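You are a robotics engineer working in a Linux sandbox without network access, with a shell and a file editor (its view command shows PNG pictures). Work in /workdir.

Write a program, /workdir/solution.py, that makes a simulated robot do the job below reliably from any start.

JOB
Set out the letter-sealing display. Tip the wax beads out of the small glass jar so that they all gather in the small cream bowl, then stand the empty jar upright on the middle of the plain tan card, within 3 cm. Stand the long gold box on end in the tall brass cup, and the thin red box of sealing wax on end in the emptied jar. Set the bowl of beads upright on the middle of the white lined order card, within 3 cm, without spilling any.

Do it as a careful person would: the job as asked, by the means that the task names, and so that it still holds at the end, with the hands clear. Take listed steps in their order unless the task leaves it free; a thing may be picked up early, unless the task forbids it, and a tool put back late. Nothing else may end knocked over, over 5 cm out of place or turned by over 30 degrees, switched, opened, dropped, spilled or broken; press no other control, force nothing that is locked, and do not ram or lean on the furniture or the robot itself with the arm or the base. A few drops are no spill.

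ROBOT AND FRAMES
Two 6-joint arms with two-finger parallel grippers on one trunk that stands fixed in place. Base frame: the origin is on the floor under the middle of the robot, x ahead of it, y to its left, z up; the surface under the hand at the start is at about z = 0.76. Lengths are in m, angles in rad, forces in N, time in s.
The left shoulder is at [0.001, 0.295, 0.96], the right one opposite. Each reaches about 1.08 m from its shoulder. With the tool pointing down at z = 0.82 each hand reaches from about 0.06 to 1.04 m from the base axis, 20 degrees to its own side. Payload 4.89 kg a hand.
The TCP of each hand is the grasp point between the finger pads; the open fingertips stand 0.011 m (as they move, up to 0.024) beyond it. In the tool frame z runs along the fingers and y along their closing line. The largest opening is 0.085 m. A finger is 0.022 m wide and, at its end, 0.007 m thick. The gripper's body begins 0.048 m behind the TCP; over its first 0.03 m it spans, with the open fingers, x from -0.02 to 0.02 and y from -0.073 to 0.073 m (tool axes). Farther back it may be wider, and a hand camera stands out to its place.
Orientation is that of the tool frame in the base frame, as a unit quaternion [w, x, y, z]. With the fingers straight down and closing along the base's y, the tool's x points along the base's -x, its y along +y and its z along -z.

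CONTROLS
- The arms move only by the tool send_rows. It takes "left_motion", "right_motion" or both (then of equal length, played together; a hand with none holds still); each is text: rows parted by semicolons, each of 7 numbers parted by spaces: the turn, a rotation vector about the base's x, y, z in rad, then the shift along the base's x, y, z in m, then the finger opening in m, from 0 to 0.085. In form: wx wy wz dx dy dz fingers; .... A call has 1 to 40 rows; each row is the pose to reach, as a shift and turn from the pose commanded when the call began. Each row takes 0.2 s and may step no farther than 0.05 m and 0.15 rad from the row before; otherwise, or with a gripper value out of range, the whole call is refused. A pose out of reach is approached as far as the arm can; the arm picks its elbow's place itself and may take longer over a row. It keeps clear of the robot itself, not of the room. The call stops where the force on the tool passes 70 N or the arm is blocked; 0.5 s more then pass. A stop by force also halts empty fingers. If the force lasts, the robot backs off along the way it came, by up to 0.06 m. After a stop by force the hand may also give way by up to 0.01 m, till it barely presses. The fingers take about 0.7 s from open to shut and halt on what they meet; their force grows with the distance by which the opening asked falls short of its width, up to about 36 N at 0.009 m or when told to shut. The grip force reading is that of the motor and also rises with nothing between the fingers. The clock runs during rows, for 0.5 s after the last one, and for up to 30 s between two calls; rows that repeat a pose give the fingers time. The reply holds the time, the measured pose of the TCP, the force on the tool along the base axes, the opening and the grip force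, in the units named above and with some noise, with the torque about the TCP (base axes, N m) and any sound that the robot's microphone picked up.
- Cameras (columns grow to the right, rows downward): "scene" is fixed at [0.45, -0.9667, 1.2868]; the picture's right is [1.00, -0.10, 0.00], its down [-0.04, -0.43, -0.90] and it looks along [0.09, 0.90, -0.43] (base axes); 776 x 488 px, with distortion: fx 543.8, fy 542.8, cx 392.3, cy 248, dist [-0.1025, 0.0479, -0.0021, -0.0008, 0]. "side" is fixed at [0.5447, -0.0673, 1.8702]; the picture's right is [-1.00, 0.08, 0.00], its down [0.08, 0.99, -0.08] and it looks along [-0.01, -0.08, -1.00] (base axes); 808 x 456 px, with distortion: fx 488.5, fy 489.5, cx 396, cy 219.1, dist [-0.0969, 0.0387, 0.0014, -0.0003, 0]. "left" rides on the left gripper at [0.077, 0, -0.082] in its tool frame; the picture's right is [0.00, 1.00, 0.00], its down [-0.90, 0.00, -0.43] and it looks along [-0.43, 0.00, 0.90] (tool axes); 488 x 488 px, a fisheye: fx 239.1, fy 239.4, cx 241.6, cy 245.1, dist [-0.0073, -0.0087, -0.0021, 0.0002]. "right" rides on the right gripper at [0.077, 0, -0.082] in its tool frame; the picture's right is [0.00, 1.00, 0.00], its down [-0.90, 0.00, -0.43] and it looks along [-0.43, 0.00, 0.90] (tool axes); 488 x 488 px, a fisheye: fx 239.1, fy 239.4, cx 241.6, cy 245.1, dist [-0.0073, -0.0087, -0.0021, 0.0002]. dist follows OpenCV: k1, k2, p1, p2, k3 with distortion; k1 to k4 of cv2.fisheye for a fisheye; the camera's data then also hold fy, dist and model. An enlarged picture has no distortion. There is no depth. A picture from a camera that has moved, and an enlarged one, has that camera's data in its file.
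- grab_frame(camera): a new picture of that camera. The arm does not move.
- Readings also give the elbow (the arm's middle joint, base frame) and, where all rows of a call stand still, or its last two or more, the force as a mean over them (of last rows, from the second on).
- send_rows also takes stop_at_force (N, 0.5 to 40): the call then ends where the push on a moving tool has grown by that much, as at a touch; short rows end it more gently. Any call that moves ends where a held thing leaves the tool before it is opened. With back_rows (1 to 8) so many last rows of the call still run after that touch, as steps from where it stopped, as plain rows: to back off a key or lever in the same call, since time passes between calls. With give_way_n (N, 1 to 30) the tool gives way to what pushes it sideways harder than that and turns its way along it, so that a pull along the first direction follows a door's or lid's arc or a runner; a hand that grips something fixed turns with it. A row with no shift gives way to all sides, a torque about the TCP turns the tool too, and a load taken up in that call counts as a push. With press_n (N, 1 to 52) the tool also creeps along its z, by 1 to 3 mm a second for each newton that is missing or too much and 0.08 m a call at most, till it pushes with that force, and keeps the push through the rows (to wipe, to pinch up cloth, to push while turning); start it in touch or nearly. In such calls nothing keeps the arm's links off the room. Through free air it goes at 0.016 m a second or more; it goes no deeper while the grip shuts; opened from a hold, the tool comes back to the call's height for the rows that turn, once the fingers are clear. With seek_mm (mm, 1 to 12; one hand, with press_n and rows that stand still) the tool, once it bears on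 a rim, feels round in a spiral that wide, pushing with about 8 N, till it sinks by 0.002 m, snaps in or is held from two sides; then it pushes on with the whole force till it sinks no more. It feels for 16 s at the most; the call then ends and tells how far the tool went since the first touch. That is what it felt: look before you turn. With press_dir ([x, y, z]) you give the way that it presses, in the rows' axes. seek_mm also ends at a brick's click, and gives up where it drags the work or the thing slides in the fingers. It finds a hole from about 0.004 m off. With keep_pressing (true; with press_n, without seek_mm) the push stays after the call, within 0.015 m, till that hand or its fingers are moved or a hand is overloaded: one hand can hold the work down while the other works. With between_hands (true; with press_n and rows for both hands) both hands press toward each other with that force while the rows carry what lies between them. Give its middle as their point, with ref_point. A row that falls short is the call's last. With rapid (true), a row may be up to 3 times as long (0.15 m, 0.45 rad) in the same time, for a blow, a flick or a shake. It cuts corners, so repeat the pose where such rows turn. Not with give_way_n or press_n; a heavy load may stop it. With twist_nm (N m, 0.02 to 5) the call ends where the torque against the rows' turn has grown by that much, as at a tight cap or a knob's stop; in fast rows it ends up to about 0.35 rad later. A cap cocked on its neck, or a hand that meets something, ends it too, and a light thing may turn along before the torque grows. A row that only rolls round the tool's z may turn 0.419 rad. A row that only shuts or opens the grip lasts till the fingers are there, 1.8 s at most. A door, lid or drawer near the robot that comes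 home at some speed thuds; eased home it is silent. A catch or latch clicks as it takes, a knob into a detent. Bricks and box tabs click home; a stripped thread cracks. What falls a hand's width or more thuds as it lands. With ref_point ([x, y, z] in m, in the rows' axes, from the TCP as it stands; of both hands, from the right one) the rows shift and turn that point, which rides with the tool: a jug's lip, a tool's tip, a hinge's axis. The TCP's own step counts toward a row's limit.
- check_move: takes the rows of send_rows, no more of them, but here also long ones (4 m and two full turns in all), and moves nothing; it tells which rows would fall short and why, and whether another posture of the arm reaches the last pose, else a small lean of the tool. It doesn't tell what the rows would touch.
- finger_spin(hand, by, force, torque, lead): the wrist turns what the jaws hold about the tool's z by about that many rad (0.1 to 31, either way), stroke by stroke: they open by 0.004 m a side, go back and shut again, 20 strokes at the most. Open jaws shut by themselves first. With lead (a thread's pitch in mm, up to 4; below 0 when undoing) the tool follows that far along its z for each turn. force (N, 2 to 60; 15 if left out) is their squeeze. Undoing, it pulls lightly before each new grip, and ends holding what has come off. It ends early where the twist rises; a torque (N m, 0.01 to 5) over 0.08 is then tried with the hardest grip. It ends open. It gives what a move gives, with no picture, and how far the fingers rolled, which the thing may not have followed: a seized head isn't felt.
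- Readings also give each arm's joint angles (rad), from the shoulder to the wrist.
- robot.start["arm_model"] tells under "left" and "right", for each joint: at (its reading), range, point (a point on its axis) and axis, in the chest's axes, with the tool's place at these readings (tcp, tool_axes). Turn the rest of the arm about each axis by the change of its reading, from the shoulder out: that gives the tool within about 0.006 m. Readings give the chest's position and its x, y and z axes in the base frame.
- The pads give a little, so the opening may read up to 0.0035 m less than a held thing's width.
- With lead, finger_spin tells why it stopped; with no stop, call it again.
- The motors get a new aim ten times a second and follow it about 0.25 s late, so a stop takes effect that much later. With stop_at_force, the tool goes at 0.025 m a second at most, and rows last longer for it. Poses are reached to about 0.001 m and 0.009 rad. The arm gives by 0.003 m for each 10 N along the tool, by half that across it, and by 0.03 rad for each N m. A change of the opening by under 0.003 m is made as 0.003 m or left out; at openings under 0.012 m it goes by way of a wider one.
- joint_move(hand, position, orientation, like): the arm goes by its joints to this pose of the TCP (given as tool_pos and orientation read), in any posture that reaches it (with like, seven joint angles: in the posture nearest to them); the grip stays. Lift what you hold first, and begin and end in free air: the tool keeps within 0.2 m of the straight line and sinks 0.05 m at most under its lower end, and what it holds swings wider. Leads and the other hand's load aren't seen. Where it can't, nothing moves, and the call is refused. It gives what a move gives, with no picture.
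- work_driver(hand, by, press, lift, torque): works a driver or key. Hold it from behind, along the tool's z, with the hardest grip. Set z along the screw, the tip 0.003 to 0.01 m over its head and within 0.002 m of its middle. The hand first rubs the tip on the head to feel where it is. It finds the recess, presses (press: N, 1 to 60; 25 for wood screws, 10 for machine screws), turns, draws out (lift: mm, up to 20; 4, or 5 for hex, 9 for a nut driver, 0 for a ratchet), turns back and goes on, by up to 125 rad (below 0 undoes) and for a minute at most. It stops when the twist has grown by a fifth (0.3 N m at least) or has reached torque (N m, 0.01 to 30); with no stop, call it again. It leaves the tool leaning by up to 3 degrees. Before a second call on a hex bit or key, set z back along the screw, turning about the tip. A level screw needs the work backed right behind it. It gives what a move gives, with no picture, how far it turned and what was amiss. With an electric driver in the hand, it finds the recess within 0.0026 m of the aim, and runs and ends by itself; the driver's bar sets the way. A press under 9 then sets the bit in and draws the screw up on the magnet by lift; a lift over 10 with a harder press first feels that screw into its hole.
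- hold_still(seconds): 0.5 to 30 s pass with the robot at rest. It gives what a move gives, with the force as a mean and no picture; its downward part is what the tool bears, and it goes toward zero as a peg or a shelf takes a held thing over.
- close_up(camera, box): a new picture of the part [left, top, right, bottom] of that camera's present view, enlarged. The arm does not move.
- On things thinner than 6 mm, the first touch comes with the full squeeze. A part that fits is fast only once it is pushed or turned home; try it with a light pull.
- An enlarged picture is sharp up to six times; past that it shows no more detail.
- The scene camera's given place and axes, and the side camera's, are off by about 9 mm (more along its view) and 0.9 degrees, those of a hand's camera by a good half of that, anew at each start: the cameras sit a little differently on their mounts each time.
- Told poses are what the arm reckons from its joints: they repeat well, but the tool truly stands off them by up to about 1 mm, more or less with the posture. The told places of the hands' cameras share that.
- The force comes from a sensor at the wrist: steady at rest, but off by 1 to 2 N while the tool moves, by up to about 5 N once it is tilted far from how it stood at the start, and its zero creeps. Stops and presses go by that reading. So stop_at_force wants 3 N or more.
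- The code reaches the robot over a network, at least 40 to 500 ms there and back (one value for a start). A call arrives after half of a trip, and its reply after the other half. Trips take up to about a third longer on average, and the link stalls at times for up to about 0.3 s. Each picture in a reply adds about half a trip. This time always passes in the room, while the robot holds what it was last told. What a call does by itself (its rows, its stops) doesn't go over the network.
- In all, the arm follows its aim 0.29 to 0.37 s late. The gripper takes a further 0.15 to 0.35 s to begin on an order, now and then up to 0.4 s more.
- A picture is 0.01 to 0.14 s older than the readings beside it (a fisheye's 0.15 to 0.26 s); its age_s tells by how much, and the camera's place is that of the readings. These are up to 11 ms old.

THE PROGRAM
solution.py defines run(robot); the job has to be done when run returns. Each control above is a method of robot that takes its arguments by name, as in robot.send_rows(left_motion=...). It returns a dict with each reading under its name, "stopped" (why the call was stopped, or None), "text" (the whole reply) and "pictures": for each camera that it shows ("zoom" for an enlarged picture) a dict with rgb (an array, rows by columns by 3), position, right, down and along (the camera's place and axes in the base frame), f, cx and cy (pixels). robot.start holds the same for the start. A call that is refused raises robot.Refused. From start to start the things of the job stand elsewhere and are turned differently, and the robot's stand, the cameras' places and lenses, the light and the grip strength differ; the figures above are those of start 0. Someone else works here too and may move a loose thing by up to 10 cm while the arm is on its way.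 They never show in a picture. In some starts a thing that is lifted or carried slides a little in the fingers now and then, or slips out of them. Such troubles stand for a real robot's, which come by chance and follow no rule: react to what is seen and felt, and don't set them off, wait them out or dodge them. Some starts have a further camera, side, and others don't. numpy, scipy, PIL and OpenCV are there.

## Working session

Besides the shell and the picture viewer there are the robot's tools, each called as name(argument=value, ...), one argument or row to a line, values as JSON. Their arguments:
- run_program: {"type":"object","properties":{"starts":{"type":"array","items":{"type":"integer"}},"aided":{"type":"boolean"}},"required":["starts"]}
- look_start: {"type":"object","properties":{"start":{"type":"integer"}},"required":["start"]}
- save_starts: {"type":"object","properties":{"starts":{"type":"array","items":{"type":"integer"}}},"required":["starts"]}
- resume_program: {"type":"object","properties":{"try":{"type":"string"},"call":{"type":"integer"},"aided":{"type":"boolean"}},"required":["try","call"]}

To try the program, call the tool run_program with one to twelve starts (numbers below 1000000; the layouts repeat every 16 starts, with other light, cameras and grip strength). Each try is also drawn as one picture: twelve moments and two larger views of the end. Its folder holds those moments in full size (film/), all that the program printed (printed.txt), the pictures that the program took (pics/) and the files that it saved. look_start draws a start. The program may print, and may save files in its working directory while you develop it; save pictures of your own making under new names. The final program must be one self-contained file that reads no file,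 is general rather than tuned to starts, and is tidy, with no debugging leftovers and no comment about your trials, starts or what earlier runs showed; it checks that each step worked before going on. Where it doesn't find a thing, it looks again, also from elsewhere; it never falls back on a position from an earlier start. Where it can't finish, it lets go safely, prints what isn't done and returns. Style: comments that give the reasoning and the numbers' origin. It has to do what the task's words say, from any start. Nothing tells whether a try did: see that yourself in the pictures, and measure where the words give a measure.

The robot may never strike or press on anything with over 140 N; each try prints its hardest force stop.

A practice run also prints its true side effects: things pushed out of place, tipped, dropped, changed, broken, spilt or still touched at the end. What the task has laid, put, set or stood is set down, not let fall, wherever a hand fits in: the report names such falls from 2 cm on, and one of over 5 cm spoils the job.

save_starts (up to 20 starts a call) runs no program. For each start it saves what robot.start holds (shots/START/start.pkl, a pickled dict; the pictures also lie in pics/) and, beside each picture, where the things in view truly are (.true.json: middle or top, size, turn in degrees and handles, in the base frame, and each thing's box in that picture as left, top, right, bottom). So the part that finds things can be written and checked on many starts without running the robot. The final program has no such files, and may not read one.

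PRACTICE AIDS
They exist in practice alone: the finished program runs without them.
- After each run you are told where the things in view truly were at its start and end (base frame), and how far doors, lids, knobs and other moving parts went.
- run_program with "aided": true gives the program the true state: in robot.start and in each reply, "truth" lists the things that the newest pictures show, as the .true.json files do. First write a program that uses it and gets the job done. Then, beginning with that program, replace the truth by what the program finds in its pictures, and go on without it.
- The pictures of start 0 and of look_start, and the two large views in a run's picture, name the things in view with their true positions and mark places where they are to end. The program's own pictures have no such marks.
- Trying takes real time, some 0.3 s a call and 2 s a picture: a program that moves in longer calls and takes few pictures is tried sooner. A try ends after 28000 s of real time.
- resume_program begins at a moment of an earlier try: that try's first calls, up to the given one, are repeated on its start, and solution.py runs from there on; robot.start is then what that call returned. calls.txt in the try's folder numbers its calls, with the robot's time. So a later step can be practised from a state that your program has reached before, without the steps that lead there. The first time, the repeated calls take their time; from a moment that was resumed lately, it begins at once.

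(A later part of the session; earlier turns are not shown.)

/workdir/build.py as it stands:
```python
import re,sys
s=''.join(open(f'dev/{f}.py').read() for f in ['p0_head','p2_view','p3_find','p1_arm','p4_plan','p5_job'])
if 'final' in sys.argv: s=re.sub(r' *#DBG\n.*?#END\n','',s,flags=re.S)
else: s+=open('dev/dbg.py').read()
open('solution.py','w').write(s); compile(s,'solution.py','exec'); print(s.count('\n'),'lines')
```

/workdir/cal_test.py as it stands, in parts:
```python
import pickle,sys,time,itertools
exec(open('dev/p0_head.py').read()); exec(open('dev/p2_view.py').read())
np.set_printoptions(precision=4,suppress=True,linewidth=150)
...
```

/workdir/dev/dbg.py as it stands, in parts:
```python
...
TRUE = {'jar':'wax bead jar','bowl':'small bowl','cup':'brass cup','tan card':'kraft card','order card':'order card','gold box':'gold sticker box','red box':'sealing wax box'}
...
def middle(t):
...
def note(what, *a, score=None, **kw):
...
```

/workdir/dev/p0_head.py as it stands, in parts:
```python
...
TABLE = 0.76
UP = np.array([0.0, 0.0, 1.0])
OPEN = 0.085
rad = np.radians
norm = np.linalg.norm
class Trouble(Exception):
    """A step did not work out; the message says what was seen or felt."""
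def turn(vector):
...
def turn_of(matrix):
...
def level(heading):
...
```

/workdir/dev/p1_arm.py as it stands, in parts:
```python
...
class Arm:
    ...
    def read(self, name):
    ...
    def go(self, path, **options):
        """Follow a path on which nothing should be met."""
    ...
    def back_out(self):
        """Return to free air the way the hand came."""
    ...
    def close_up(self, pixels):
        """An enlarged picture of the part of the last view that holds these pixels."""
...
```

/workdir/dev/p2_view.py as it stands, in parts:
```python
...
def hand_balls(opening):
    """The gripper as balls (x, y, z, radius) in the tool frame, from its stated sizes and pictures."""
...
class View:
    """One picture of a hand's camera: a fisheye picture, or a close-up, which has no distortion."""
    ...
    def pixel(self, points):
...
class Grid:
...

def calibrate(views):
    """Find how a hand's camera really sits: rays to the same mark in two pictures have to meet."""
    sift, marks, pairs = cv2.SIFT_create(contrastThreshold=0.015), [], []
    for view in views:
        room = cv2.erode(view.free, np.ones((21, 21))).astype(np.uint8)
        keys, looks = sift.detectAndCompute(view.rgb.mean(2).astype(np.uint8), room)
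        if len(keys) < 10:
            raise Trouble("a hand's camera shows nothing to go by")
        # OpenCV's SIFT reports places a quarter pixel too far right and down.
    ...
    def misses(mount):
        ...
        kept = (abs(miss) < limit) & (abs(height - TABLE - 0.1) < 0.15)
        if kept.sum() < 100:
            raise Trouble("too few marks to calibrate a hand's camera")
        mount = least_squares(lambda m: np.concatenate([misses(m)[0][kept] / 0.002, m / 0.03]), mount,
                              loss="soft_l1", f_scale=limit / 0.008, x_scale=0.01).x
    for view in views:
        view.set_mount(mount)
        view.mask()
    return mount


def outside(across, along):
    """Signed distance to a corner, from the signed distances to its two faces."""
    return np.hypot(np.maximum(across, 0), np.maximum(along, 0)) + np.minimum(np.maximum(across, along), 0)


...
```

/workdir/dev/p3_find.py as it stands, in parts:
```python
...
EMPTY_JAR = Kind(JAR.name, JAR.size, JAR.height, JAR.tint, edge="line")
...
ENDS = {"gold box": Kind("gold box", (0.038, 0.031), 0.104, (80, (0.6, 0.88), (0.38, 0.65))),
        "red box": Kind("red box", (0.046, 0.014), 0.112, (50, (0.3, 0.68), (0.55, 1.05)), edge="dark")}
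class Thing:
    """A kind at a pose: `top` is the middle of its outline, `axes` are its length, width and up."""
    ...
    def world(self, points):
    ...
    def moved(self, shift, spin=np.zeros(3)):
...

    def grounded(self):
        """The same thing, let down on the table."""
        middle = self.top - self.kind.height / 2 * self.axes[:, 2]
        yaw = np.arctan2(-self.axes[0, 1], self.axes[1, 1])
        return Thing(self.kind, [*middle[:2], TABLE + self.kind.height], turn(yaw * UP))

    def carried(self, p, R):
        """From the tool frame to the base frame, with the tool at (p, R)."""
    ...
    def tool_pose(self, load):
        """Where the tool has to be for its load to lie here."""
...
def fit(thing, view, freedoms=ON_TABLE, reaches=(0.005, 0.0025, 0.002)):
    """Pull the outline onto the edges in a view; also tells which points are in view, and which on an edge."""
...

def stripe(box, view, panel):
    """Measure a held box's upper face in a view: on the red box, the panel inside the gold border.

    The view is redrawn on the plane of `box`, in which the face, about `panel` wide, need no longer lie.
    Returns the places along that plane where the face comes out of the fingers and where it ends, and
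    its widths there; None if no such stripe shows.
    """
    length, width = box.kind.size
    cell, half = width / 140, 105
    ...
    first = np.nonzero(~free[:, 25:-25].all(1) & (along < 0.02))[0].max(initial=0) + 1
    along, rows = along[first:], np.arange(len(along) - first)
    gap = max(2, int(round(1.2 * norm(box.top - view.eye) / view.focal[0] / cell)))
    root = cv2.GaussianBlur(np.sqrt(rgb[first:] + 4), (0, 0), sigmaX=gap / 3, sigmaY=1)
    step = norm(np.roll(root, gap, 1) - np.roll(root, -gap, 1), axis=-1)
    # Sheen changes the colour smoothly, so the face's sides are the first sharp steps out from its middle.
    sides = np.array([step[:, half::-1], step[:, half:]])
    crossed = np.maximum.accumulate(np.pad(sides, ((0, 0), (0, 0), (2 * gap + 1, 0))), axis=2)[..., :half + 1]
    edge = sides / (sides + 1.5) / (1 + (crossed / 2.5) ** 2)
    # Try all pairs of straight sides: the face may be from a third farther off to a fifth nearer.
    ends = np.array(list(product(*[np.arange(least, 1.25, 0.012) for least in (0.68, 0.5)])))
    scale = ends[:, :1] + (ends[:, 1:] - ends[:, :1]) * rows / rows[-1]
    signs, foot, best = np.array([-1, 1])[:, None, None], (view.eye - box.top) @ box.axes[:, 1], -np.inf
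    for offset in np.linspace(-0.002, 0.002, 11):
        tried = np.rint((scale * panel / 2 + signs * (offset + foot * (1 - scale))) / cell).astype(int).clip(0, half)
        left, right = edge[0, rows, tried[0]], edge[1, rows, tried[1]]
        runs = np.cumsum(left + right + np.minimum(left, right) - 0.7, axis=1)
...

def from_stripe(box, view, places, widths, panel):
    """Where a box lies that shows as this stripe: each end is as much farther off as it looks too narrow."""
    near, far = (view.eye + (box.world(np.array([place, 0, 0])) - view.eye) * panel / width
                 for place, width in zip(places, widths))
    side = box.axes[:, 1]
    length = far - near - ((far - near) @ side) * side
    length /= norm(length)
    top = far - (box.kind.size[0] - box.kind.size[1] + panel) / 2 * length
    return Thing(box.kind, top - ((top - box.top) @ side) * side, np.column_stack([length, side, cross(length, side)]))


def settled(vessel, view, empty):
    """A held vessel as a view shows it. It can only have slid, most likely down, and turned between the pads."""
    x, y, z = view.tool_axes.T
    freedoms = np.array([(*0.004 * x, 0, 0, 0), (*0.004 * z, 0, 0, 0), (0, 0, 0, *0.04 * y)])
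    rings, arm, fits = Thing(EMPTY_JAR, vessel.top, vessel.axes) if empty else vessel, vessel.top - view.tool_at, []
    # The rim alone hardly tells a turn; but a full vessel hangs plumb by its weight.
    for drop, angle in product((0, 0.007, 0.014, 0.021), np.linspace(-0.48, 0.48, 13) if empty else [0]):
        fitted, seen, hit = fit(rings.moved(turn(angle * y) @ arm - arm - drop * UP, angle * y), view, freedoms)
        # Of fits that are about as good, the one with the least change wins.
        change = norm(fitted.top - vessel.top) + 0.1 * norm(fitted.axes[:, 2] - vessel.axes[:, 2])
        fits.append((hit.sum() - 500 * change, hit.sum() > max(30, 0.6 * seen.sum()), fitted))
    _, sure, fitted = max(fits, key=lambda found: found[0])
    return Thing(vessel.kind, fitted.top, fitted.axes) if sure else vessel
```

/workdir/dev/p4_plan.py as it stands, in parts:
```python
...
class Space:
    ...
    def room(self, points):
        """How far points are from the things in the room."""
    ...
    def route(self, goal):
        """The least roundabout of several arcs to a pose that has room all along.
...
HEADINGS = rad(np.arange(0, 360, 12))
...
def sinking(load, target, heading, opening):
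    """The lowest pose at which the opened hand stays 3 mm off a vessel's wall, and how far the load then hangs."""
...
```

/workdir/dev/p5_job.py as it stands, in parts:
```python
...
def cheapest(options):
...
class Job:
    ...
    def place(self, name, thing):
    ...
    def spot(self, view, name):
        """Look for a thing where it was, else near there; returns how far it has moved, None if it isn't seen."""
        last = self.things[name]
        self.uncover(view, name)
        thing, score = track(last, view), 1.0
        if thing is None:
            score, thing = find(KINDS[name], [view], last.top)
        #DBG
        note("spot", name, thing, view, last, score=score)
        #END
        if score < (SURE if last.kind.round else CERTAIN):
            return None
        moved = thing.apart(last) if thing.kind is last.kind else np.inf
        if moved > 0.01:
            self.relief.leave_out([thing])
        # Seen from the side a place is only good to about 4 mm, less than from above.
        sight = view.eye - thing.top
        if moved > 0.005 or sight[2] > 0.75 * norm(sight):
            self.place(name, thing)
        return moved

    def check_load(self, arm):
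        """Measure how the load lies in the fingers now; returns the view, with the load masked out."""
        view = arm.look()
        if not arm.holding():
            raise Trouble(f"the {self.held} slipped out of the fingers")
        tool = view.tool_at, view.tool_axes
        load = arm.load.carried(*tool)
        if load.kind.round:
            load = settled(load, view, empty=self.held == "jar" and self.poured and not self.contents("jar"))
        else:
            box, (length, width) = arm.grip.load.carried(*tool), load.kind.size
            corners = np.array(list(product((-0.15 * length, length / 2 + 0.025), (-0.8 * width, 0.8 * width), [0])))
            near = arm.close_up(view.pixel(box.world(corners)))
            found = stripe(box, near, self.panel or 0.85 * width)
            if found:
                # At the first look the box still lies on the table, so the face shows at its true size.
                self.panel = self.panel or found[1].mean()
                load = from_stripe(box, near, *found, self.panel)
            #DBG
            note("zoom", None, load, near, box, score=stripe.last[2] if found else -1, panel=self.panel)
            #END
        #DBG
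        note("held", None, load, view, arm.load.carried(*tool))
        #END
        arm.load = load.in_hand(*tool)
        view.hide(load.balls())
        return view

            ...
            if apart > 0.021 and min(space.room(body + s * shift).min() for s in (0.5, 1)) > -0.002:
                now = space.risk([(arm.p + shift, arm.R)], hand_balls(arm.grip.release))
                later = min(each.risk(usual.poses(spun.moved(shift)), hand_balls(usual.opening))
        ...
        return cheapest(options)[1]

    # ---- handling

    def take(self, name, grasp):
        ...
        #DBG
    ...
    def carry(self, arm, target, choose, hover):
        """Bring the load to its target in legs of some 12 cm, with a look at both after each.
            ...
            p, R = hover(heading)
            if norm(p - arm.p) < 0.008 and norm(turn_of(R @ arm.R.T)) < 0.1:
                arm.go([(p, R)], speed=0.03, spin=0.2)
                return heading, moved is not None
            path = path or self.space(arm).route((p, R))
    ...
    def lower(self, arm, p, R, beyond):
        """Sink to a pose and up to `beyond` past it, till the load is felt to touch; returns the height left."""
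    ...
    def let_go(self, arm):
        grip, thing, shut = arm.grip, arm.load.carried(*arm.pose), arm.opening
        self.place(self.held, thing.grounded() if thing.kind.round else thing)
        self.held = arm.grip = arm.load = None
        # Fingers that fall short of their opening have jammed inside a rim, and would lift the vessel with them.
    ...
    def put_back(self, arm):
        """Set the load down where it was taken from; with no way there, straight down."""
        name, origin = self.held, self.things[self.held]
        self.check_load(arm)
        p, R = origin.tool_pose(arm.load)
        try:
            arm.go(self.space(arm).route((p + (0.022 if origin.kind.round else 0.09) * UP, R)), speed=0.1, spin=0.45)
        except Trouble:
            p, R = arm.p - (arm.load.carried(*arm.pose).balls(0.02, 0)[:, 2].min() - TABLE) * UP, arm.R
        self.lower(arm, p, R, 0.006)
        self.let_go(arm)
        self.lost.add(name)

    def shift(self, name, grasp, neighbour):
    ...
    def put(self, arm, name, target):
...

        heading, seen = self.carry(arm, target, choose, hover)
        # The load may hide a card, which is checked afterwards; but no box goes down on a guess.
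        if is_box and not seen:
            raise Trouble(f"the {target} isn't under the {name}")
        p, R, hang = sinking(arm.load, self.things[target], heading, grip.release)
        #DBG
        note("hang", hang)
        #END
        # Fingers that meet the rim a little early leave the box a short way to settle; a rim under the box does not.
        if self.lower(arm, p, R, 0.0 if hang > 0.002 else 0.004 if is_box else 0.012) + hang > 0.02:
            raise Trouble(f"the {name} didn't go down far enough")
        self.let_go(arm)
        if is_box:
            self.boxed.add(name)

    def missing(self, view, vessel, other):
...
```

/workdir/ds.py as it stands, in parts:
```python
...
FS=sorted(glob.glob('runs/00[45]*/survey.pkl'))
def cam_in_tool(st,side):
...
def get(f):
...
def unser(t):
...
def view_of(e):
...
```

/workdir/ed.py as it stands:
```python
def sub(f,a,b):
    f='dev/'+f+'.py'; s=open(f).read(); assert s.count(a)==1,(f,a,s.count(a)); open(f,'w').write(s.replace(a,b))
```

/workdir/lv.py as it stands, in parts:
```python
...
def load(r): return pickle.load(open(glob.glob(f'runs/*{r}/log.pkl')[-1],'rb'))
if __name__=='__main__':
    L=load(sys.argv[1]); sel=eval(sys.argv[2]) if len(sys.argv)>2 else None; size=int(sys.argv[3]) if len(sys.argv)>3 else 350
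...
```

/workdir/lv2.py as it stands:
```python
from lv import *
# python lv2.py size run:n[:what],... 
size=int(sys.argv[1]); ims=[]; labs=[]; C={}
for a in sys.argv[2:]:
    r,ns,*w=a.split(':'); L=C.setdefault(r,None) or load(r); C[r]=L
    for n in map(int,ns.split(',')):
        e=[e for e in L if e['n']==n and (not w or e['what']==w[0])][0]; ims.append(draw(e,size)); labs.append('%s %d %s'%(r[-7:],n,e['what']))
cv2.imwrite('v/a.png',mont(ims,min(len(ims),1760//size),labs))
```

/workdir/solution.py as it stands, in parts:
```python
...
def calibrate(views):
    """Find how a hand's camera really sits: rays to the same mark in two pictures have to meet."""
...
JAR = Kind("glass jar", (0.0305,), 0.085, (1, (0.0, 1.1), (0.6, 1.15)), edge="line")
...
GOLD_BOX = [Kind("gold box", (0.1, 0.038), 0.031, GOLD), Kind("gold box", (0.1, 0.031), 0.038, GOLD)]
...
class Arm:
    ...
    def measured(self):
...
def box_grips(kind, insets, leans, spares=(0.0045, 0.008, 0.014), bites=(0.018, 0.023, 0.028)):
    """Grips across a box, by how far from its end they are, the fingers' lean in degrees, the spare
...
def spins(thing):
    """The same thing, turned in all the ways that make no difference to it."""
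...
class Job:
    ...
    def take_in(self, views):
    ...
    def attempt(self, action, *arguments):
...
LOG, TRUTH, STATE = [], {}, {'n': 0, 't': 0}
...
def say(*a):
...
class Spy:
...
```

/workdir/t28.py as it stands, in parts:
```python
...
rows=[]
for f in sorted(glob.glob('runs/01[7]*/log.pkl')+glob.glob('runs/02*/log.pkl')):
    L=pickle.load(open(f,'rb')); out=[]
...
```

```bash
cd /workdir && cat > t29.py <<'E'
from ds import *
import inspect
src=open('dev/p2_view.py').read(); src=src[src.index('def calibrate'):src.index('def outside')].replace('    return mount\n','    return mount, misses(mount), kept, pairs\n').replace('def calibrate','def cal2')
exec(src)
out={}
for f in FS:
    d=pickle.load(open(f,'rb'))
    for side in('right','left'):
        v=[View(p,cam_in_tool(d['start'],side),np.zeros(6),OPEN) for p in d[side]]
        m,(miss,h),kept,pairs=cal2(v)
        i,j=pairs[:,:2].T.astype(int); eyes=np.array([x.eye for x in v]); base=norm(eyes[i]-eyes[j],axis=1)
        k=kept&(abs(miss)<.003)&(base>.1); hh=(h[k]-TABLE)*1000
        xs=np.arange(-8,8,.1); dens=np.exp(-.5*((hh[:,None]-xs)/1.2)**2).sum(0)
        print(f[5:-11],side[0],'n',k.sum(),'near',(abs(hh)<5).sum(),'mode %.1f (%.0f)'%(xs[dens.argmax()],dens.max()),'mount',(1000*m).round(1), np.histogram(hh,np.arange(-6,12,1.5))[0],flush=True)
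E
OMP_NUM_THREADS=1 python t29.py
```

```text
004_start0 r n 906 near 460 mode 0.8 (238) mount [ 6.  -2.5 -4.1  5.6 -2.2  8.9] [ 13  18  44 103 130 113  42  16   4   9   3]
004_start0 l n 1050 near 446 mode 1.8 (248) mount [ 9.2  2.1 -3.3  4.1 -0.5 -8.1] [  4  12  18  66 117 146  74  17   9  10   2]
004_start2 r n 1058 near 412 mode 1.1 (222) mount [-3.4  2.3  9.1 -5.7  0.9 -2.1] [  4  21  25  78 128 114  37  21  11   7   9]
004_start2 l n 1099 near 256 mode 3.4 (122) mount [10.9  2.2 10.8  0.2  1.  -8.9] [ 4  3 14 35 57 55 69 55 39 18  5]
004_start3 r n 837 near 243 mode 1.3 (111) mount [ -5.5  -1.    2.   -0.9  -1.1 -16.6] [ 9 13 30 41 61 54 36 12 11 11  3]
004_start3 l n 1107 near 247 mode 3.4 (165) mount [ 4.6 -1.8 -2.8 -4.4 -1.4 -5.4] [ 6  2  1 16 30 84 93 64 23 16  5]
005_start10 r n 780 near 315 mode 1.2 (161) mount [ 1.2  3.  -4.1  4.1  2.8 -9.1] [ 8  9 22 55 97 73 48 17  2  3  2]
005_start10 l n 1246 near 362 mode 1.0 (225) mount [-2.1  1.3 -9.6  1.   1.4 11.7] [  9   5  28  55 152  82  27  12   4   3   2]
005_start11 r n 886 near 384 mode 2.6 (193) mount [-7.1  3.   7.  -3.4 10.4 -2.8] [  5  17  24  43  82 100 100  41  21  10   4]
005_start11 l n 798 near 173 mode 2.5 (103) mount [-6.3  2.6 -6.5  3.1 -2.8  2.5] [ 0  2  6 14 32 68 39 35 41 23 11]
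005_start13 r n 706 near 271 mode 1.5 (126) mount [-10.8  -3.3   5.1   2.7  -0.2   4.2] [13 11 28 55 57 71 37 16 10  9 13]
005_start13 l n 1035 near 266 mode 2.1 (164) mount [ -0.8  -3.4  -5.9  -0.3  -2.1 -10.8] [  0   7  13  25  62 104  51  12   5   2   4]
005_start14 r n 926 near 533 mode 1.0 (240) mount [-5.8 -1.4  5.9 -0.8 -3.9 -1.1] [ 12  39  51 101 134 114  82  14  14   8   5]
005_start14 l n 1013 near 191 mode 3.2 (118) mount [-2.   9.6 -0.2 -0.9  2.8  6.7] [ 2  4  5  9 30 62 59 48 12 11  6]
005_start15 r n 789 near 407 mode 1.4 (180) mount [ 3.  -0.2  6.8  7.5 -1.1 -8.3] [ 14  29  50  71  83 104  54  21  13   6   9]
005_start15 l n 1058 near 325 mode 3.0 (200) mount [  2.3   0.9 -10.4   0.6   4.5  13.7] [  1   3   2  21  68  98 113  40  18   6   4]
005_start17 r n 954 near 403 mode 1.0 (202) mount [ 2.8 12.6  2.4 -4.  -1.9 14.1] [ 10  14  35  75 122  80  65  19  19  12   9]
005_start17 l n 995 near 514 mode 1.0 (344) mount [-1.5  3.6 -5.  -6.7  2.5 -4.6] [  6   8  22  75 237 123  41   9   4   3   0]
005_start4 r n 824 near 358 mode 2.9 (189) mount [-6.9  5.6  1.4 -4.9 -0.8  3.3] [ 10  11  12  29  72 104  99  61  21  13   5]
005_start4 l n 1022 near 222 mode 2.9 (116) mount [-2.4 -4.9 -0.8 -0.   0.2 -1.9] [ 2  4  4 23 47 56 67 39 29 16  6]
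005_start5 r n 698 near 312 mode 2.7 (127) mount [-6.1  3.1  6.7  1.   2.8 -1.9] [11 19 35 52 58 60 71 35 31 13  8]
005_start5 l n 929 near 243 mode 3.3 (141) mount [  4.7 -14.4  -8.5   5.3   4.1  -4.6] [ 4  3 15 25 36 58 97 31 23 13  9]
005_start6 r n 757 near 330 mode 2.9 (148) mount [-0.8 -9.2 10.2  2.4  3.   0.3] [16 16 29 47 57 75 78 59 27 13 11]
005_start6 l n 950 near 252 mode 2.1 (106) mount [ 5.4  4.5 -1.4 -0.6  5.8  6. ] [ 7  8 32 49 49 58 44 31 13 17  7]
005_start7 r n 650 near 212 mode 2.3 (99) mount [-1.7  5.7  9.9  4.8 -0.1 -4.4] [ 8 17 23 28 33 68 34 15 12 11 11]
005_start7 l n 1005 near 339 mode 1.3 (179) mount [-3.5  3.7 -2.1  2.8  4.7  7.4] [ 6  7 17 65 89 97 48 28  5  5  4]
005_start9 r n 779 near 407 mode 2.2 (195) mount [-5.6  2.  -0.8 -2.9  8.2 -9.1] [  3   5  27  55 101  89 116  50  27  13   7]
005_start9 l n 1088 near 318 mode 3.0 (219) mount [ 0.7 -2.5 10.1  4.2  0.6  4.3] [  1   3   9  12  36 118 124  41  24  11   7]
```

```bash
cd /workdir && cat > /tmp/e.py <<'E'
from ed import sub
sub('p3_find','''    def grounded(self):''','''    def swung(self, pivot, spin):
        lever = self.top - pivot
        return self.moved(turn(spin) @ lever - lever, spin)

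    def grounded(self):''')
sub('p3_find','''    rings, arm, fits = Thing(EMPTY_JAR, vessel.top, vessel.axes) if empty else vessel, vessel.top - view.tool_at, []
''','''    rings, fits = Thing(EMPTY_JAR, vessel.top, vessel.axes) if empty else vessel, []
''')
sub('p3_find','''fit(rings.moved(turn(angle * y) @ arm - arm - drop * UP, angle * y), view, freedoms)''','''fit(rings.swung(view.tool_at, angle * y).moved(-drop * UP), view, freedoms)''')
sub('p5_job','''        # Seen from the side a place is only good to about 4 mm, less than from above.
        sight = view.eye - thing.top
        if moved > 0.005 or sight[2] > 0.75 * norm(sight):
            self.place(name, thing)
        return moved
''','''        # Heights are good to 2 mm, and a slanting line of sight turns that into an error of place.
        sight = view.eye - thing.top
        slant = norm(sight[:2]) / sight[2]
        if slant < 0.65 or moved > 0.003 + 0.002 * slant:
            self.place(name, thing)
        return moved

    def box_in_hand(self, arm, view):
        """A held box as a close-up shows it. Held near one end, it swings down about the pads when it slips."""
        taken, last = (load.carried(view.tool_at, view.tool_axes) for load in (arm.grip.load, arm.load))
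        pads, (length, width) = view.tool_at + 0.012 * view.tool_axes[:, 2], taken.kind.size
        corners = np.array(list(product((-0.15 * length, length / 2 + 0.025), (-0.8 * width, 0.8 * width), [0])))
        guesses = [taken.swung(pads, swing * taken.axes[:, 1]) for swing in rad([0, 25, 50, 75] if self.panel else [0])]
        for box in sorted(guesses, key=lambda guess: -guess.axes[:, 0] @ last.axes[:, 0]):
            near = arm.close_up(view.pixel(box.world(corners)))
            found = stripe(box, near, self.panel or 0.85 * width)
            #DBG
            note("zoom", None, from_stripe(box, near, *found, self.panel or found[1].mean()) if found else box, near, box, score=stripe.last[2] if found else -1, panel=self.panel)
            #END
            if found:
                # At the first look the box still lies on the table, so the face shows at its true size.
                self.panel = self.panel or found[1].mean()
                seen = from_stripe(box, near, *found, self.panel)
                if seen.axes[:, 0] @ box.axes[:, 0] > np.cos(rad(18)):
                    return seen
        return last
''')
s=open('dev/p5_job.py').read()
a=s.index('            box, (length, width) = arm.grip.load.carried(*tool), load.kind.size'); b=s.index('        #DBG\n        note("held"')
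s=s[:a]+'            load = self.box_in_hand(arm, view)\n'+s[b:]
open('dev/p5_job.py','w').write(s)
sub('p5_job','''        self.place(self.held, thing.grounded() if thing.kind.round else thing)
''','''        self.place(self.held, thing if self.held in self.boxed else thing.grounded())
''')
sub('p5_job','''                    self.let_go(arm)
                    self.place(name, self.things[name].grounded())
''','''                    self.let_go(arm)
''')
sub('p5_job','''        heading, seen = self.carry(arm, target, choose, hover)
        # The load may hide a card, which is checked afterwards; but no box goes down on a guess.
        if is_box and not seen:
            raise Trouble(f"the {target} isn't under the {name}")
        p, R, hang = sinking(arm.load, self.things[target], heading, grip.release)
        #DBG
        note("hang", hang)
        #END
        # Fingers that meet the rim a little early leave the box a short way to settle; a rim under the box does not.
        if self.lower(arm, p, R, 0.0 if hang > 0.002 else 0.004 if is_box else 0.012) + hang > 0.02:
            raise Trouble(f"the {name} didn't go down far enough")
        self.let_go(arm)
        if is_box:
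            self.boxed.add(name)
''','''        # The red box has only 4 mm of play in the jar's mouth. If it meets the rim, try that much to either side.
        for aside in (0, -0.004, 0.004):
            heading, seen = self.carry(arm, target, choose, hover)
            # The load may hide a card, which is checked afterwards; but no box goes down on a guess.
            if is_box and not seen:
                raise Trouble(f"the {target} isn't under the {name}")
            p, R, hang = sinking(arm.load, self.things[target].moved(aside * level(heading)), heading, grip.release)
            #DBG
            note("hang", hang, aside)
            #END
            arm.go([(np.append(p[:2], arm.p[2]), R)], speed=0.03, spin=0.2)
            # Fingers that meet the rim a little early leave the box only a short way to settle.
            if self.lower(arm, p, R, 0.0 if hang > 0.002 else 0.004 if is_box else 0.012) + hang < 0.02:
                self.boxed |= {name} & set(ENDS)
                return self.let_go(arm)
            arm.back_out()
        self.lost.add(target)
        raise Trouble(f"the {name} didn't go down far enough")
''')
sub('p5_job','''            if norm(p - arm.p) < 0.008 and norm(turn_of(R @ arm.R.T)) < 0.1:
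                arm.go([(p, R)], speed=0.03, spin=0.2)
                return''','''            if norm(p - arm.p) < 0.008 and norm(turn_of(R @ arm.R.T)) < 0.1:
                return''')
sub('p5_job','''        """Set the load down where it was taken from; with no way there, straight down."""
        name, origin = self.held, self.things[self.held]
        self.check_load(arm)
        p, R = origin.tool_pose(arm.load)
        try:
            arm.go(self.space(arm).route((p + (0.022 if origin.kind.round else 0.09) * UP, R)), speed=0.1, spin=0.45)
''','''        """Set the load down about where it was taken from; with no way there, straight down."""
        name = self.held
        self.check_load(arm)
        p, R = self.best_rest(arm)
        try:
            arm.go(self.space(arm).route((p + (0.07 if name in ENDS else 0.022) * UP, R)), speed=0.1, spin=0.45)
''')
sub('p5_job','''    # ---- handling
''','''    def best_rest(self, arm):
        """The best pose for setting the load down again, within 25 mm of where it was taken from.

        A box that has swung down in the fingers can't be laid flat; it is set on its far edge.
        """
        origin, space, balls = self.things[self.held], self.space(arm), hand_balls(arm.grip.release)
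        body, options = origin.balls(0.01, 0)[:, :3], []
        edge = origin.world(np.array([origin.kind.size[0] / 2, 0, -origin.kind.height]))
        for heading, far in [(0, 0), *product(HEADINGS[::3], (0.007, 0.015, 0.025))]:
            shift = far * level(heading)
            tight = 3 * np.exp(-space.room(body + shift).min() / 0.004)
            for tilt in rad([0] if origin.kind.round else [0, 15, 30, 45, 60]):
                p, R = origin.swung(edge, tilt * origin.axes[:, 1]).moved(shift).tool_pose(arm.load)
                risk = space.risk([(p, R), (p + 0.05 * UP, R)], balls)
                options.append((min(risk, 100) + tight + 20 * far + 8 * tilt, (p, R)))
        return cheapest(options)[1]

    # ---- handling
''')
E
python /tmp/e.py && python build.py && sed -n '/def check_load/,/# ---- choosing/p' dev/p5_job.py; cat dev/e5.py; sed -n 120,140p runs/020_start100/calls.txt | cut -c1-150
```

```text
1695 lines
    def check_load(self, arm):
        """Measure how the load lies in the fingers now; returns the view, with the load masked out."""
        view = arm.look()
        if not arm.holding():
            raise Trouble(f"the {self.held} slipped out of the fingers")
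        tool = view.tool_at, view.tool_axes
        load = arm.load.carried(*tool)
        if load.kind.round:
            load = settled(load, view, empty=self.held == "jar" and self.poured and not self.contents("jar"))
        else:
            load = self.box_in_hand(arm, view)
        #DBG
        note("held", None, load, view, arm.load.carried(*tool))
        #END
        arm.load = load.in_hand(*tool)
        view.hide(load.balls())
        return view

    # ---- choosing

import pickle
class Fake:
    def __init__(s, robot, start): s.r = robot; s.start = start; s.Refused = robot.Refused
    def __getattr__(s, k): return getattr(s.r, k)
def run(robot):
    st = pickle.load(open('/workdir/shots/4/start.pkl', 'rb'))
    arm = Arm(Fake(robot, st), 'right')
    arm.reply = robot.hold_still(seconds=0.5); arm.p, arm.R = arm.measured(); arm.opening = 0.027
    out = []
    def truth(tag):
        arm.reply = robot.hold_still(seconds=0.5)
        r = robot.grab_frame(camera='right')
        cup = [t.get('centre', t.get('top')) for t in r['truth'] if t['name'] == 'brass cup']
        out.append((tag, *arm.measured(), arm.width, arm.read('wrist_force'), cup))
        print(tag, arm.read('tool_pos'), arm.width, arm.read('wrist_force'), cup[-1:])
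        return np.array(cup[-1])
    c = truth('a')
    f = level(rad(12))
    for lean in (61, 47, 68):
        R = leaning(rad(12), rad(lean), False)
        arm.follow([(np.array([*(c[:2] - 0.01 * f[:2]), 0.89]), R)], speed=0.04, spin=0.2)
        arm.fingers(0.041)
        for z in (0.877, 0.873, 0.869, 0.866):
            s = arm.follow([(np.array([*(c[:2] - 0.01 * f[:2]), z]), R)], speed=0.02, stop_at_force=4)
            arm.fingers(0.05); 
            if arm.width > 0.048: arm.fingers(0.06)
            if arm.width > 0.058: arm.fingers(0.07)
            c = truth('%d %.3f %s' % (lean, z, bool(s)))
            arm.fingers(0.04)
    pickle.dump(out, open('probe.pkl', 'wb'))
120 260.1 s send_rows
121 261.4 s hold_still
122 261.6 s grab_frame
123 269.2 s send_rows
124 275.6 s send_rows
125 277.5 s send_rows
126 278.7 s hold_still
127 278.9 s grab_frame
128 281.4 s send_rows
129 282.6 s hold_still
130 282.8 s grab_frame
131 286.7 s send_rows
132 289.0 s send_rows
133 290.2 s hold_still
134 290.4 s grab_frame
135 290.8 s close_up
136 295.6 s send_rows
137 296.9 s hold_still
138 297.1 s grab_frame
139 297.4 s close_up
140 302.1 s send_rows
```

```bash
cd /workdir && ls runs/020_start100 runs/020_start100/pics | head -40; cat runs/020_start100/pics/$(ls runs/020_start100/pics | grep json | sed -n 6p); ls shots
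```

```text
runs/020_start100:
calls.txt
film
film.png
log.pkl
log.txt
pics
printed.txt
solution.py

runs/020_start100/pics:
000_left.json
000_left.png
000_right.json
000_right.png
000_scene.json
000_scene.png
000_side.json
000_side.png
005_right.json
005_right.png
009_right.json
009_right.png
012_right.json
012_right.png
016_right.json
016_right.png
020_right.json
020_right.png
025_right.json
025_right.png
029_right.json
029_right.png
033_right.json
033_right.png
036_right.json
036_right.png
041_left.json
041_left.png
045_left.json
{"position": [0.4197, -0.0402, 1.1205], "right": [-0.346, 0.9382, -0.0007], "down": [0.8474, 0.3128, 0.4292], "along": [0.4029, 0.1479, -0.9032], "f": 239.1, "cx": 241.6, "cy": 245.1, "fy": 239.4, "dist": [-0.0073, -0.0087, -0.0021, 0.0002], "model": "fisheye", "age_s": 0.19}0
1
10
11
12
13
14
15
2
3
4
5
6
7
8
9
```

```bash
cd /workdir && cat > dev/resume.py <<'E'

import json, glob
class Fake:
    def __init__(s, robot, start): s.r = robot; s.start = start; s.Refused = robot.Refused
    def __getattr__(s, k): return getattr(s.r, k)
def resumed(robot, folder):
    st = pickle.load(open('/workdir/shots/%d/start.pkl' % (int(folder.split('start')[1]) % 16), 'rb'))
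    st['chest position'] = robot.start['chest position']
    job = Job(Fake(robot, st)); views = []
    for arm in job.arms:
        own = []
        for f in sorted(glob.glob('/workdir/runs/%s/pics/*_%s.json' % (folder, arm.side)))[1:10]:
            pic = json.load(open(f)); pic['rgb'] = cv2.imread(f[:-4] + 'png')[..., ::-1]
            own.append(View(pic, arm.camera, np.zeros(6), OPEN))
        arm.mount = calibrate(own); views += own
    job.take_in(views)
    reply = robot.hold_still(seconds=0.5)
    for arm in job.arms:
        arm.reply = reply; arm.p, arm.R = arm.measured(); arm.opening = min(OPEN, arm.width)
    return job
def jar_done(job):
    job.poured = True; job.things['jar'] = Thing(JAR, job.things['tan card'].top + JAR.height * UP)
def holding(job, arm, name, grip, panel):
    arm.grip, arm.load, arm.opening = grip, grip.load, grip.width - 0.01
    job.things[name] = min(spins(job.things[name]), key=lambda s: norm(turn_of(s.axes @ grip.load.carried(*arm.pose).axes.T)))
    job.held, job.panel = name, panel
def rounds(job, n):
    for _ in range(n):
        if job.attempt(job.advance): break
def run(robot):
    try: experiment(Spy(robot))
    finally:
        say('end'); pickle.dump(LOG, open('log.pkl', 'wb'))
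E
cat > dev/x1.py <<'E'
def experiment(robot):
    job = resumed(robot, '020_start100'); jar_done(job); arm = job.arms[0]
    holding(job, arm, 'gold box', box_grips(GOLD_BOX[0], [0.006], [29], [0.0045], [0.018])[0], 0.03707)
    rounds(job, 1)
E
cat > xb.sh <<'E'
python build.py && cat dev/resume.py dev/$1.py >> solution.py
E
sh xb.sh x1
```

```text
1695 lines
```

resume_program(
  try="020_start100",
  call=137,
  aided=true,
)

```text
start 100: the program ran to its end; ended at 330 s after 10 calls; force stops 0; side effects: gold foil pack is still touched; picture: runs/021_start100/film.png
truly, at the start (base frame, m): wax bead jar middle [0.332, -0.214, 0.802], turned -44.0 degrees; small bowl middle [0.315, -0.095, 0.784], turned 96.0 degrees; kraft card middle [0.5, 0.08, 0.76], turned -93.0 degrees; gold sticker box middle [0.817, 0.133, 0.775], turned -92.0 degrees; brass cup top [0.974, -0.027, 0.764], turned -90.0 degrees; sealing wax box middle [0.812, 0.172, 0.783], turned -90.0 degrees; bead jar top [0.332, -0.214, 0.764], turned -44.0 degrees; order card middle [0.7, -0.155, 0.76], turned -88.0 degrees; backing card middle [0.54, -0.31, 0.761], turned -92.0 degrees; small print middle [0.694, -0.32, 0.761], its own corners [[0.625, -0.278, 0.76], [0.628, -0.367, 0.76], [0.763, -0.363, 0.76], [0.76, -0.273, 0.76]], 100% lying open; ink pad middle [0.54, -0.18, 0.768], turned -90.0 degrees; sticker pack middle [0.582, 0.282, 0.825], turned -90.0 degrees; sticker pack middle [0.609, 0.284, 0.822], turned -90.0 degrees; paste pot lid middle [0.77, -0.45, 0.787], turned -90.0 degrees; sticker pack middle [0.538, 0.305, 0.821], turned -90.0 degrees; sticker pack middle [0.524, 0.3, 0.819], turned -90.0 degrees
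truly, at the end (base frame, m): wax bead jar middle [0.5, 0.081, 0.803], turned -30.0 degrees; small bowl middle [0.315, -0.095, 0.784], turned 96.0 degrees; kraft card middle [0.5, 0.08, 0.76], turned -93.0 degrees; gold sticker box middle [0.774, 0.136, 0.851], turned -91.0 degrees; brass cup top [0.974, -0.027, 0.764], turned -90.0 degrees; sealing wax box middle [0.83, 0.202, 0.783], turned -90.0 degrees; bead jar top [0.5, 0.081, 0.765], turned -30.0 degrees; order card middle [0.7, -0.155, 0.76], turned -88.0 degrees; greeting card box middle [0.683, 0.121, 0.793], turned -90.0 degrees; gift tag box middle [0.705, 0.215, 0.793], turned -92.0 degrees; greeting card box middle [0.683, 0.121, 0.771], turned -90.0 degrees; gift tag box middle [0.705, 0.215, 0.771], turned -91.0 degrees; black ink pen middle [0.915, 0.171, 0.829], turned -82.0 degrees; mug middle [0.912, 0.169, 0.808], turned -104.0 degrees; black ink pen middle [0.93, 0.134, 0.836], turned -91.0 degrees; red ink pen middle [0.924, 0.163, 0.828], turned -88.0 degrees
truly, parts that move: stamp frame slides from 0 (shut) to 14 (open) mm: -0 at the start, -0 to -0 on the way, -0 at the end; postal scale tare button slides from 0 (shut) to 2 (open) mm: -0 at the start, -0 to -0 on the way, -0 at the end
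Mishap: there is no room at the cup
```

```bash
cd /workdir && cut -c1-150 runs/021_start100/log.txt | tail -14; python lv2.py 440 021_start100:$(grep zoom runs/021_start100/log.txt | cut -d' ' -f1 | tr -d '#' | paste -sd,):zoom
```

```text
#0 t0 found tan card [0.4989 0.0789 0.7605] s1.00
#0 t0 found order card [ 0.7011 -0.1545  0.7605] s1.00
#0 t0 found gold box [0.8152 0.1318 0.7755] s1.00
#0 t0 found red box [0.8109 0.1717 0.783 ] s0.98
#4 t324 zoom  s-1.00 panel 37.07
#5 t324 zoom  s-1.00 panel 37.07
#6 t324 zoom  s0.17 panel 37.07
#6 t324 held gold box [0.7527 0.1359 0.8952] err[-21.3 -0.1 44.2] tilt 64/65 d50.4 turn 65.2
#6 t324 spot cup [ 0.9755 -0.0281  0.764 ] err[1.5 -1.1 0.0] tilt None s1.00
#6 t324 aim cup inf 0.0000
#6 t324 TROUBLE there is no room at the cup
#8 t327 mishap gold box [0.7524 0.1353 0.8952] err[-21.6 -0.7 44.2] tilt 64
#8 t327 width 0.0376 26.5 [0.7588 0.1351 0.9146]
#10 t330 end
```

View /workdir/v/a.png

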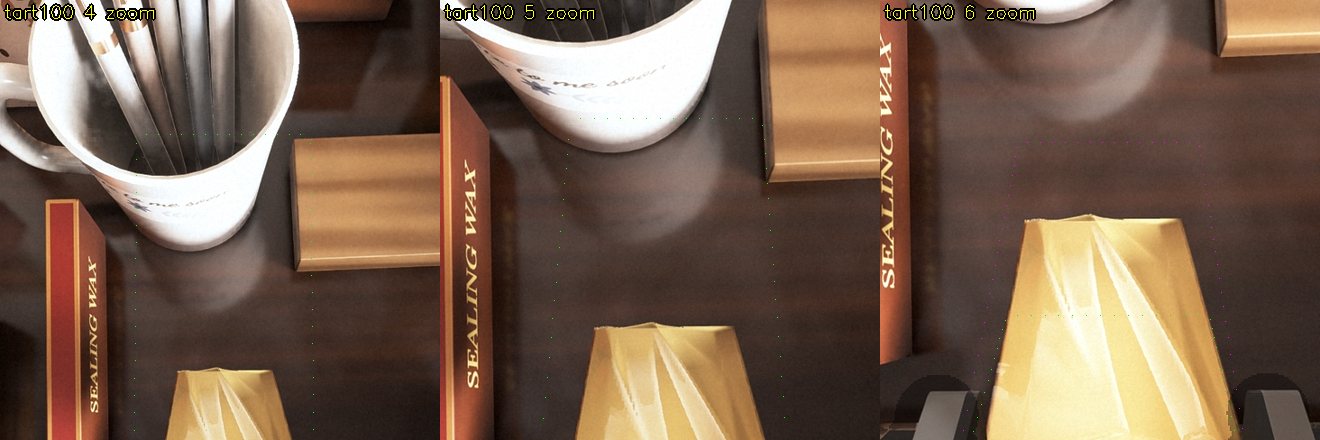

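```bash
cd /workdir && cat > t30.py <<'E'
from lv import *
import re
if not os.path.exists('/tmp/zooms.pkl'):
    Z=[]
    for f in sorted(glob.glob('runs/01[3-9]*/log.pkl')+glob.glob('runs/02*/log.pkl')):
        for e in pickle.load(open(f,'rb')):
            if e['what']=='zoom' and e.get('panel'): e['run']=f[5:-8]; Z.append(e)
    pickle.dump(Z,open('/tmp/zooms.pkl','wb'))
Z=pickle.load(open('/tmp/zooms.pkl','rb'))
src=open('dev/p3_find.py').read(); src=src[src.index('def stripe'):src.index('def from_stripe')]
def test(subs,show=4):
    s=src
    for a,b in subs: assert a in s,a; s=s.replace(a,b)
    exec(s,globals()); errs=[]; bad=[]
    for e in Z:
        if e['run']=='020_start100' and e['n']>135: continue
        v=view_of(e); box=unser(e['prior']); T=e['truth'].get(TRUE[box.kind.name])
        f=stripe(box,v,e['panel'])
        if f is None: bad.append('%s#%d NONE'%(e['run'],e['n'])); continue
        t=from_stripe(box,v,*f,e['panel']); d=1000*norm(middle(t)-T['centre']); a=np.degrees(np.arccos(t.axes[2,2].clip(-1,1)))-T['tilt']
        errs.append((d,abs(a)))
        if d>5.5 or abs(a)>show+1 or e['run'][:3]>'020': bad.append('%s#%d %s d%.1f a%.1f s%.2f'%(e['run'],e['n'],box.kind.name[:3],d,a,stripe.last[2]))
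    errs=np.array(errs); print(len(errs),'mean',errs.mean(0),'med',np.median(errs,0),'p95',np.percentile(errs,95,0)); print('  '+'; '.join(bad),flush=True)
if __name__=='__main__':
    old='(1 + (crossed / 2.5) ** 2)'
    test([])
    for k in (.4,.6): test([(old,'(1 + (crossed / np.maximum(2.5, %s * sides)) ** 2)'%k)])
E
OMP_NUM_THREADS=1 python t30.py
```

```text
321 mean [2.0603 0.7774] med [1.5662 0.4054] p95 [4.4739 2.5485]
  013_start0#130 gol d19.4 a-1.3 s1.45; 014_start9#171 red d6.4 a0.4 s1.19; 014_start9#175 red d6.7 a0.5 s1.16; 014_start9#179 red d6.2 a0.4 s1.45; 014_start9#183 red d5.9 a0.8 s1.25; 020_start117#244 red d4.5 a-19.4 s0.29; 020_start117#248 red d4.2 a-14.1 s0.38; 021_start100#4 NONE; 021_start100#5 NONE; 021_start100#6 gol d49.1 a1.4 s0.17
321 mean [2.0586 0.769 ] med [1.5622 0.4147] p95 [4.4739 2.6157]
  013_start0#130 gol d19.4 a-1.3 s1.45; 014_start9#171 red d6.4 a0.4 s1.19; 014_start9#175 red d6.7 a0.5 s1.16; 014_start9#179 red d6.2 a0.4 s1.45; 014_start9#183 red d5.9 a0.8 s1.25; 020_start117#244 red d4.5 a-19.4 s0.29; 020_start117#248 red d4.2 a-14.1 s0.38; 021_start100#4 NONE; 021_start100#5 NONE; 021_start100#6 gol d49.1 a1.4 s0.55
321 mean [2.1214 0.7647] med [1.5696 0.4151] p95 [4.6493 2.6126]
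  013_start0#130 gol d19.4 a-1.3 s1.46; 014_start5#175 red d24.2 a1.2 s1.33; 014_start9#171 red d6.4 a0.4 s1.22; 014_start9#175 red d6.7 a0.5 s1.18; 014_start9#179 red d6.2 a0.4 s1.49; 014_start9#183 red d5.9 a0.8 s1.26; 017_start96#181 red d19.1 a-2.4 s0.93; 020_start117#244 red d4.5 a-19.4 s0.29; 020_start117#248 red d4.2 a-14.1 s0.38; 020_start124#173 red d24.8 a0.4 s0.95; 021_start100#4 NONE; 021_start100#5 NONE; 021_start100#6 gol d3.5 a0.2 s0.21
```

```bash
cd /workdir && cat > t31.py <<'E'
from t30 import *
import t30
old='(1 + (crossed / 2.5) ** 2)'
A=[('best, run, columns = runs.max(), runs[k], tried[:, k]','best, run, columns, scales = runs.max(), runs[k], tried[:, k], scale[k]'),
('    last = np.argmax(run + 30 * jump ** 2 / (jump ** 2 + 1))\n    if last < 30 or run[last] < 0.1 * last:',
'''    pads = view.tool_at + 0.012 * view.tool_axes[:, 2]
    spots = view.eye + (box.world(np.outer(along, [1, 0, 0])) - view.eye) / scales[:, None]
    possible = norm(spots - pads, axis=1) > norm(box.world(np.array([length / 2, 0, 0])) - pads) - 0.01
    last = np.argmax(run + 30 * jump ** 2 / (jump ** 2 + 1) - 999 * ~possible)
    if last < 30 or run[last] < 0.1 * last or not possible[last]:''')]
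test(A)
for k in (.5,.7,.9): test(A+[(old,'(1 + (crossed / np.maximum(2.5, %s * sides)) ** 2)'%k)])
E
OMP_NUM_THREADS=1 python t31.py
```

```text
320 mean [1.9134 0.7756] med [1.5642 0.4047] p95 [4.4266 2.5518]
  013_start0#130 gol d19.4 a-1.3 s1.45; 014_start9#171 red d6.4 a0.4 s1.19; 014_start9#175 red d6.7 a0.5 s1.16; 014_start9#179 red d6.2 a0.4 s1.45; 014_start9#183 red d5.9 a0.8 s1.25; 020_start117#244 red d4.5 a-19.4 s0.29; 020_start117#248 red d4.2 a-14.1 s0.38; 021_start100#4 NONE; 021_start100#5 NONE; 021_start100#6 NONE
320 mean [1.9133 0.7679] med [1.5539 0.4156] p95 [4.4255 2.6278]
  013_start0#130 gol d19.4 a-1.3 s1.46; 014_start9#171 red d6.4 a0.4 s1.20; 014_start9#175 red d6.7 a0.5 s1.16; 014_start9#179 red d6.2 a0.4 s1.47; 014_start9#183 red d5.9 a0.8 s1.25; 020_start117#244 red d4.5 a-19.4 s0.29; 020_start117#248 red d4.2 a-14.1 s0.38; 021_start100#4 NONE; 021_start100#5 NONE; 021_start100#6 NONE
321 mean [2.1745 0.7723] med [1.5713 0.4117] p95 [4.6582 2.5282]
  013_start0#130 gol d19.5 a-1.3 s1.47; 014_start5#175 red d24.2 a1.2 s1.40; 014_start9#171 red d6.4 a0.4 s1.23; 014_start9#175 red d6.7 a0.5 s1.19; 014_start9#179 red d6.2 a0.4 s1.51; 014_start9#183 red d5.9 a0.8 s1.26; 017_start96#181 red d19.1 a-2.5 s0.97; 020_start112#175 red d18.1 a-2.2 s1.04; 020_start117#244 red d4.5 a-19.4 s0.29; 020_start117#248 red d4.2 a-14.1 s0.38; 020_start124#173 red d24.8 a0.4 s1.07; 021_start100#4 NONE; 021_start100#5 NONE; 021_start100#6 gol d3.5 a0.2 s0.32
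322 mean [2.5756 0.7794] med [1.607  0.4217] p95 [5.1988 2.607 ]
  013_start0#130 gol d19.5 a-1.3 s1.48; 013_start0#244 red d17.6 a-0.7 s1.32; 014_start12#177 red d26.8 a0.7 s1.25; 014_start5#175 red d24.2 a1.1 s1.48; 014_start9#171 red d6.4 a0.4 s1.24; 014_start9#175 red d6.7 a0.5 s1.22; 014_start9#179 red d6.2 a0.4 s1.54; 014_start9#183 red d5.9 a0.8 s1.26; 017_start96#169 red d21.5 a0.3 s1.15; 017_start96#181 red d19.1 a-2.4 s1.04; 017_start98#173 red d20.9 a0.2 s1.55; 020_start112#163 red d21.1 a-0.4 s1.19; 020_start112#175 red d18.2 a-1.9 s1.13; 020_start117#244 red d4.5 a-19.3 s0.30; 020_start117#248 red d4.2 a-13.7 s0.38; 020_start117#299 red d23.6 a0.6 s1.53; 020_start124#173 red d24.8 a0.4 s1.23; 020_start125#187 red d7.8 a0.6 s1.26; 021_start100#4 NONE; 021_start100#5 gol d1.6 a-2.1 s0.18; 021_start100#6 gol d3.6 a0.2 s0.49
```

```bash
cd /workdir && cat > t32.py <<'E'
from t30 import *
old='(1 + (crossed / 2.5) ** 2)'
for k in (.7,1,1.5): test([(old,'(1 + (crossed / np.maximum(2.5, %s * (box.kind.name=="gold box") * sides)) ** 2)'%k)])
for k in (5,8,100): test([(old,'(1 + (crossed / (%s if box.kind.name=="gold box" else 2.5)) ** 2)'%k)])
E
OMP_NUM_THREADS=1 python t32.py | sed 's/014_start9#[0-9]* red[^;]*; //g; s/020_start117#24[48][^;]*; //g'; python lv2.py 440 013_start0:126,130,134:zoom
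```

```text
321 mean [1.9201 0.7674] med [1.5662 0.4117] p95 [4.4221 2.612 ]
  013_start0#130 gol d19.5 a-1.3 s1.47; 021_start100#4 NONE; 021_start100#5 NONE; 021_start100#6 gol d3.5 a0.2 s0.32
322 mean [1.9193 0.7769] med [1.5662 0.4175] p95 [4.4206 2.6262]
  013_start0#130 gol d19.5 a-1.3 s1.48; 021_start100#4 NONE; 021_start100#5 gol d1.6 a-2.1 s0.24; 021_start100#6 gol d3.1 a-0.0 s0.56
323 mean [1.9595 0.7924] med [1.5669 0.4194] p95 [4.5065 2.6912]
  013_start0#130 gol d19.5 a-1.3 s1.49; 013_start13#155 gol d13.8 a-1.2 s1.45; 021_start100#4 gol d4.5 a-4.8 s0.19; 021_start100#5 gol d1.6 a-2.2 s0.47; 021_start100#6 gol d3.2 a-0.0 s0.79
322 mean [1.9568 0.7828] med [1.5662 0.4151] p95 [4.4713 2.6965]
  013_start0#130 gol d22.0 a-1.3 s1.46; 013_start13#155 gol d13.8 a-1.2 s1.46; 021_start100#4 NONE; 021_start100#5 gol d2.6 a-3.0 s0.41; 021_start100#6 gol d2.6 a-0.8 s0.55
322 mean [2.2375 0.7817] med [1.5856 0.4162] p95 [4.8152 2.6937]
  013_start0#130 gol d35.9 a-1.4 s1.30; 013_start0#142 gol d19.8 a0.4 s1.26; 013_start13#155 gol d18.3 a-1.2 s1.41; 013_start13#159 gol d6.2 a0.6 s1.51; 013_start13#179 gol d20.8 a-1.3 s1.10; 013_start8#165 gol d15.8 a-0.8 s1.19; 020_start118#127 gol d14.6 a0.4 s1.26; 021_start100#4 NONE; 021_start100#5 gol d2.7 a-3.3 s0.71; 021_start100#6 gol d2.9 a-0.4 s0.91
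323 mean [3.5906 1.0909] med [1.6606 0.4198] p95 [17.9898  2.6892]
  013_start0#130 gol d35.9 a-1.4 s1.33; 013_start0#134 gol d30.9 a0.3 s1.34; 013_start0#142 gol d19.9 a0.5 s1.35; 013_start0#150 gol d18.0 a0.1 s1.45; 013_start0#158 gol d20.1 a-0.3 s1.41; 013_start0#166 gol d19.1 a-0.2 s1.44; 013_start0#178 gol d16.5 a0.3 s1.49; 013_start0#186 gol d9.6 a0.4 s1.64; 013_start0#194 gol d13.4 a-0.2 s1.53; 013_start0#202 gol d12.7 a-0.1 s1.56; 013_start13#155 gol d18.3 a-1.2 s1.43; 013_start13#159 gol d6.2 a0.6 s1.61; 013_start13#175 gol d22.5 a-4.1 s1.29; 013_start13#179 gol d22.3 a1.6 s1.24; 013_start6#133 gol d22.8 a0.5 s1.40; 013_start8#165 gol d15.8 a-0.9 s1.47; 014_start11#122 gol d21.7 a0.3 s1.46; 014_start11#126 gol d24.0 a0.4 s1.43; 014_start14#132 gol d12.5 a0.3 s1.25; 017_start103#141 gol d20.5 a-0.4 s1.25; 020_start112#125 gol d17.7 a-0.5 s1.28; 020_start118#127 gol d14.6 a0.5 s1.53; 020_start120#141 gol d21.8 a0.3 s1.29; 020_start121#143 gol d15.5 a-0.1 s1.34; 020_start123#157 gol d8.3 a0.0 s1.54; 020_start125#137 gol d18.5 a0.4 s1.30; 021_start100#4 gol d64.1 a-61.3 s0.41; 021_start100#5 gol d52.3 a-41.8 s0.24; 021_start100#6 gol d2.8 a-0.4 s1.31
```

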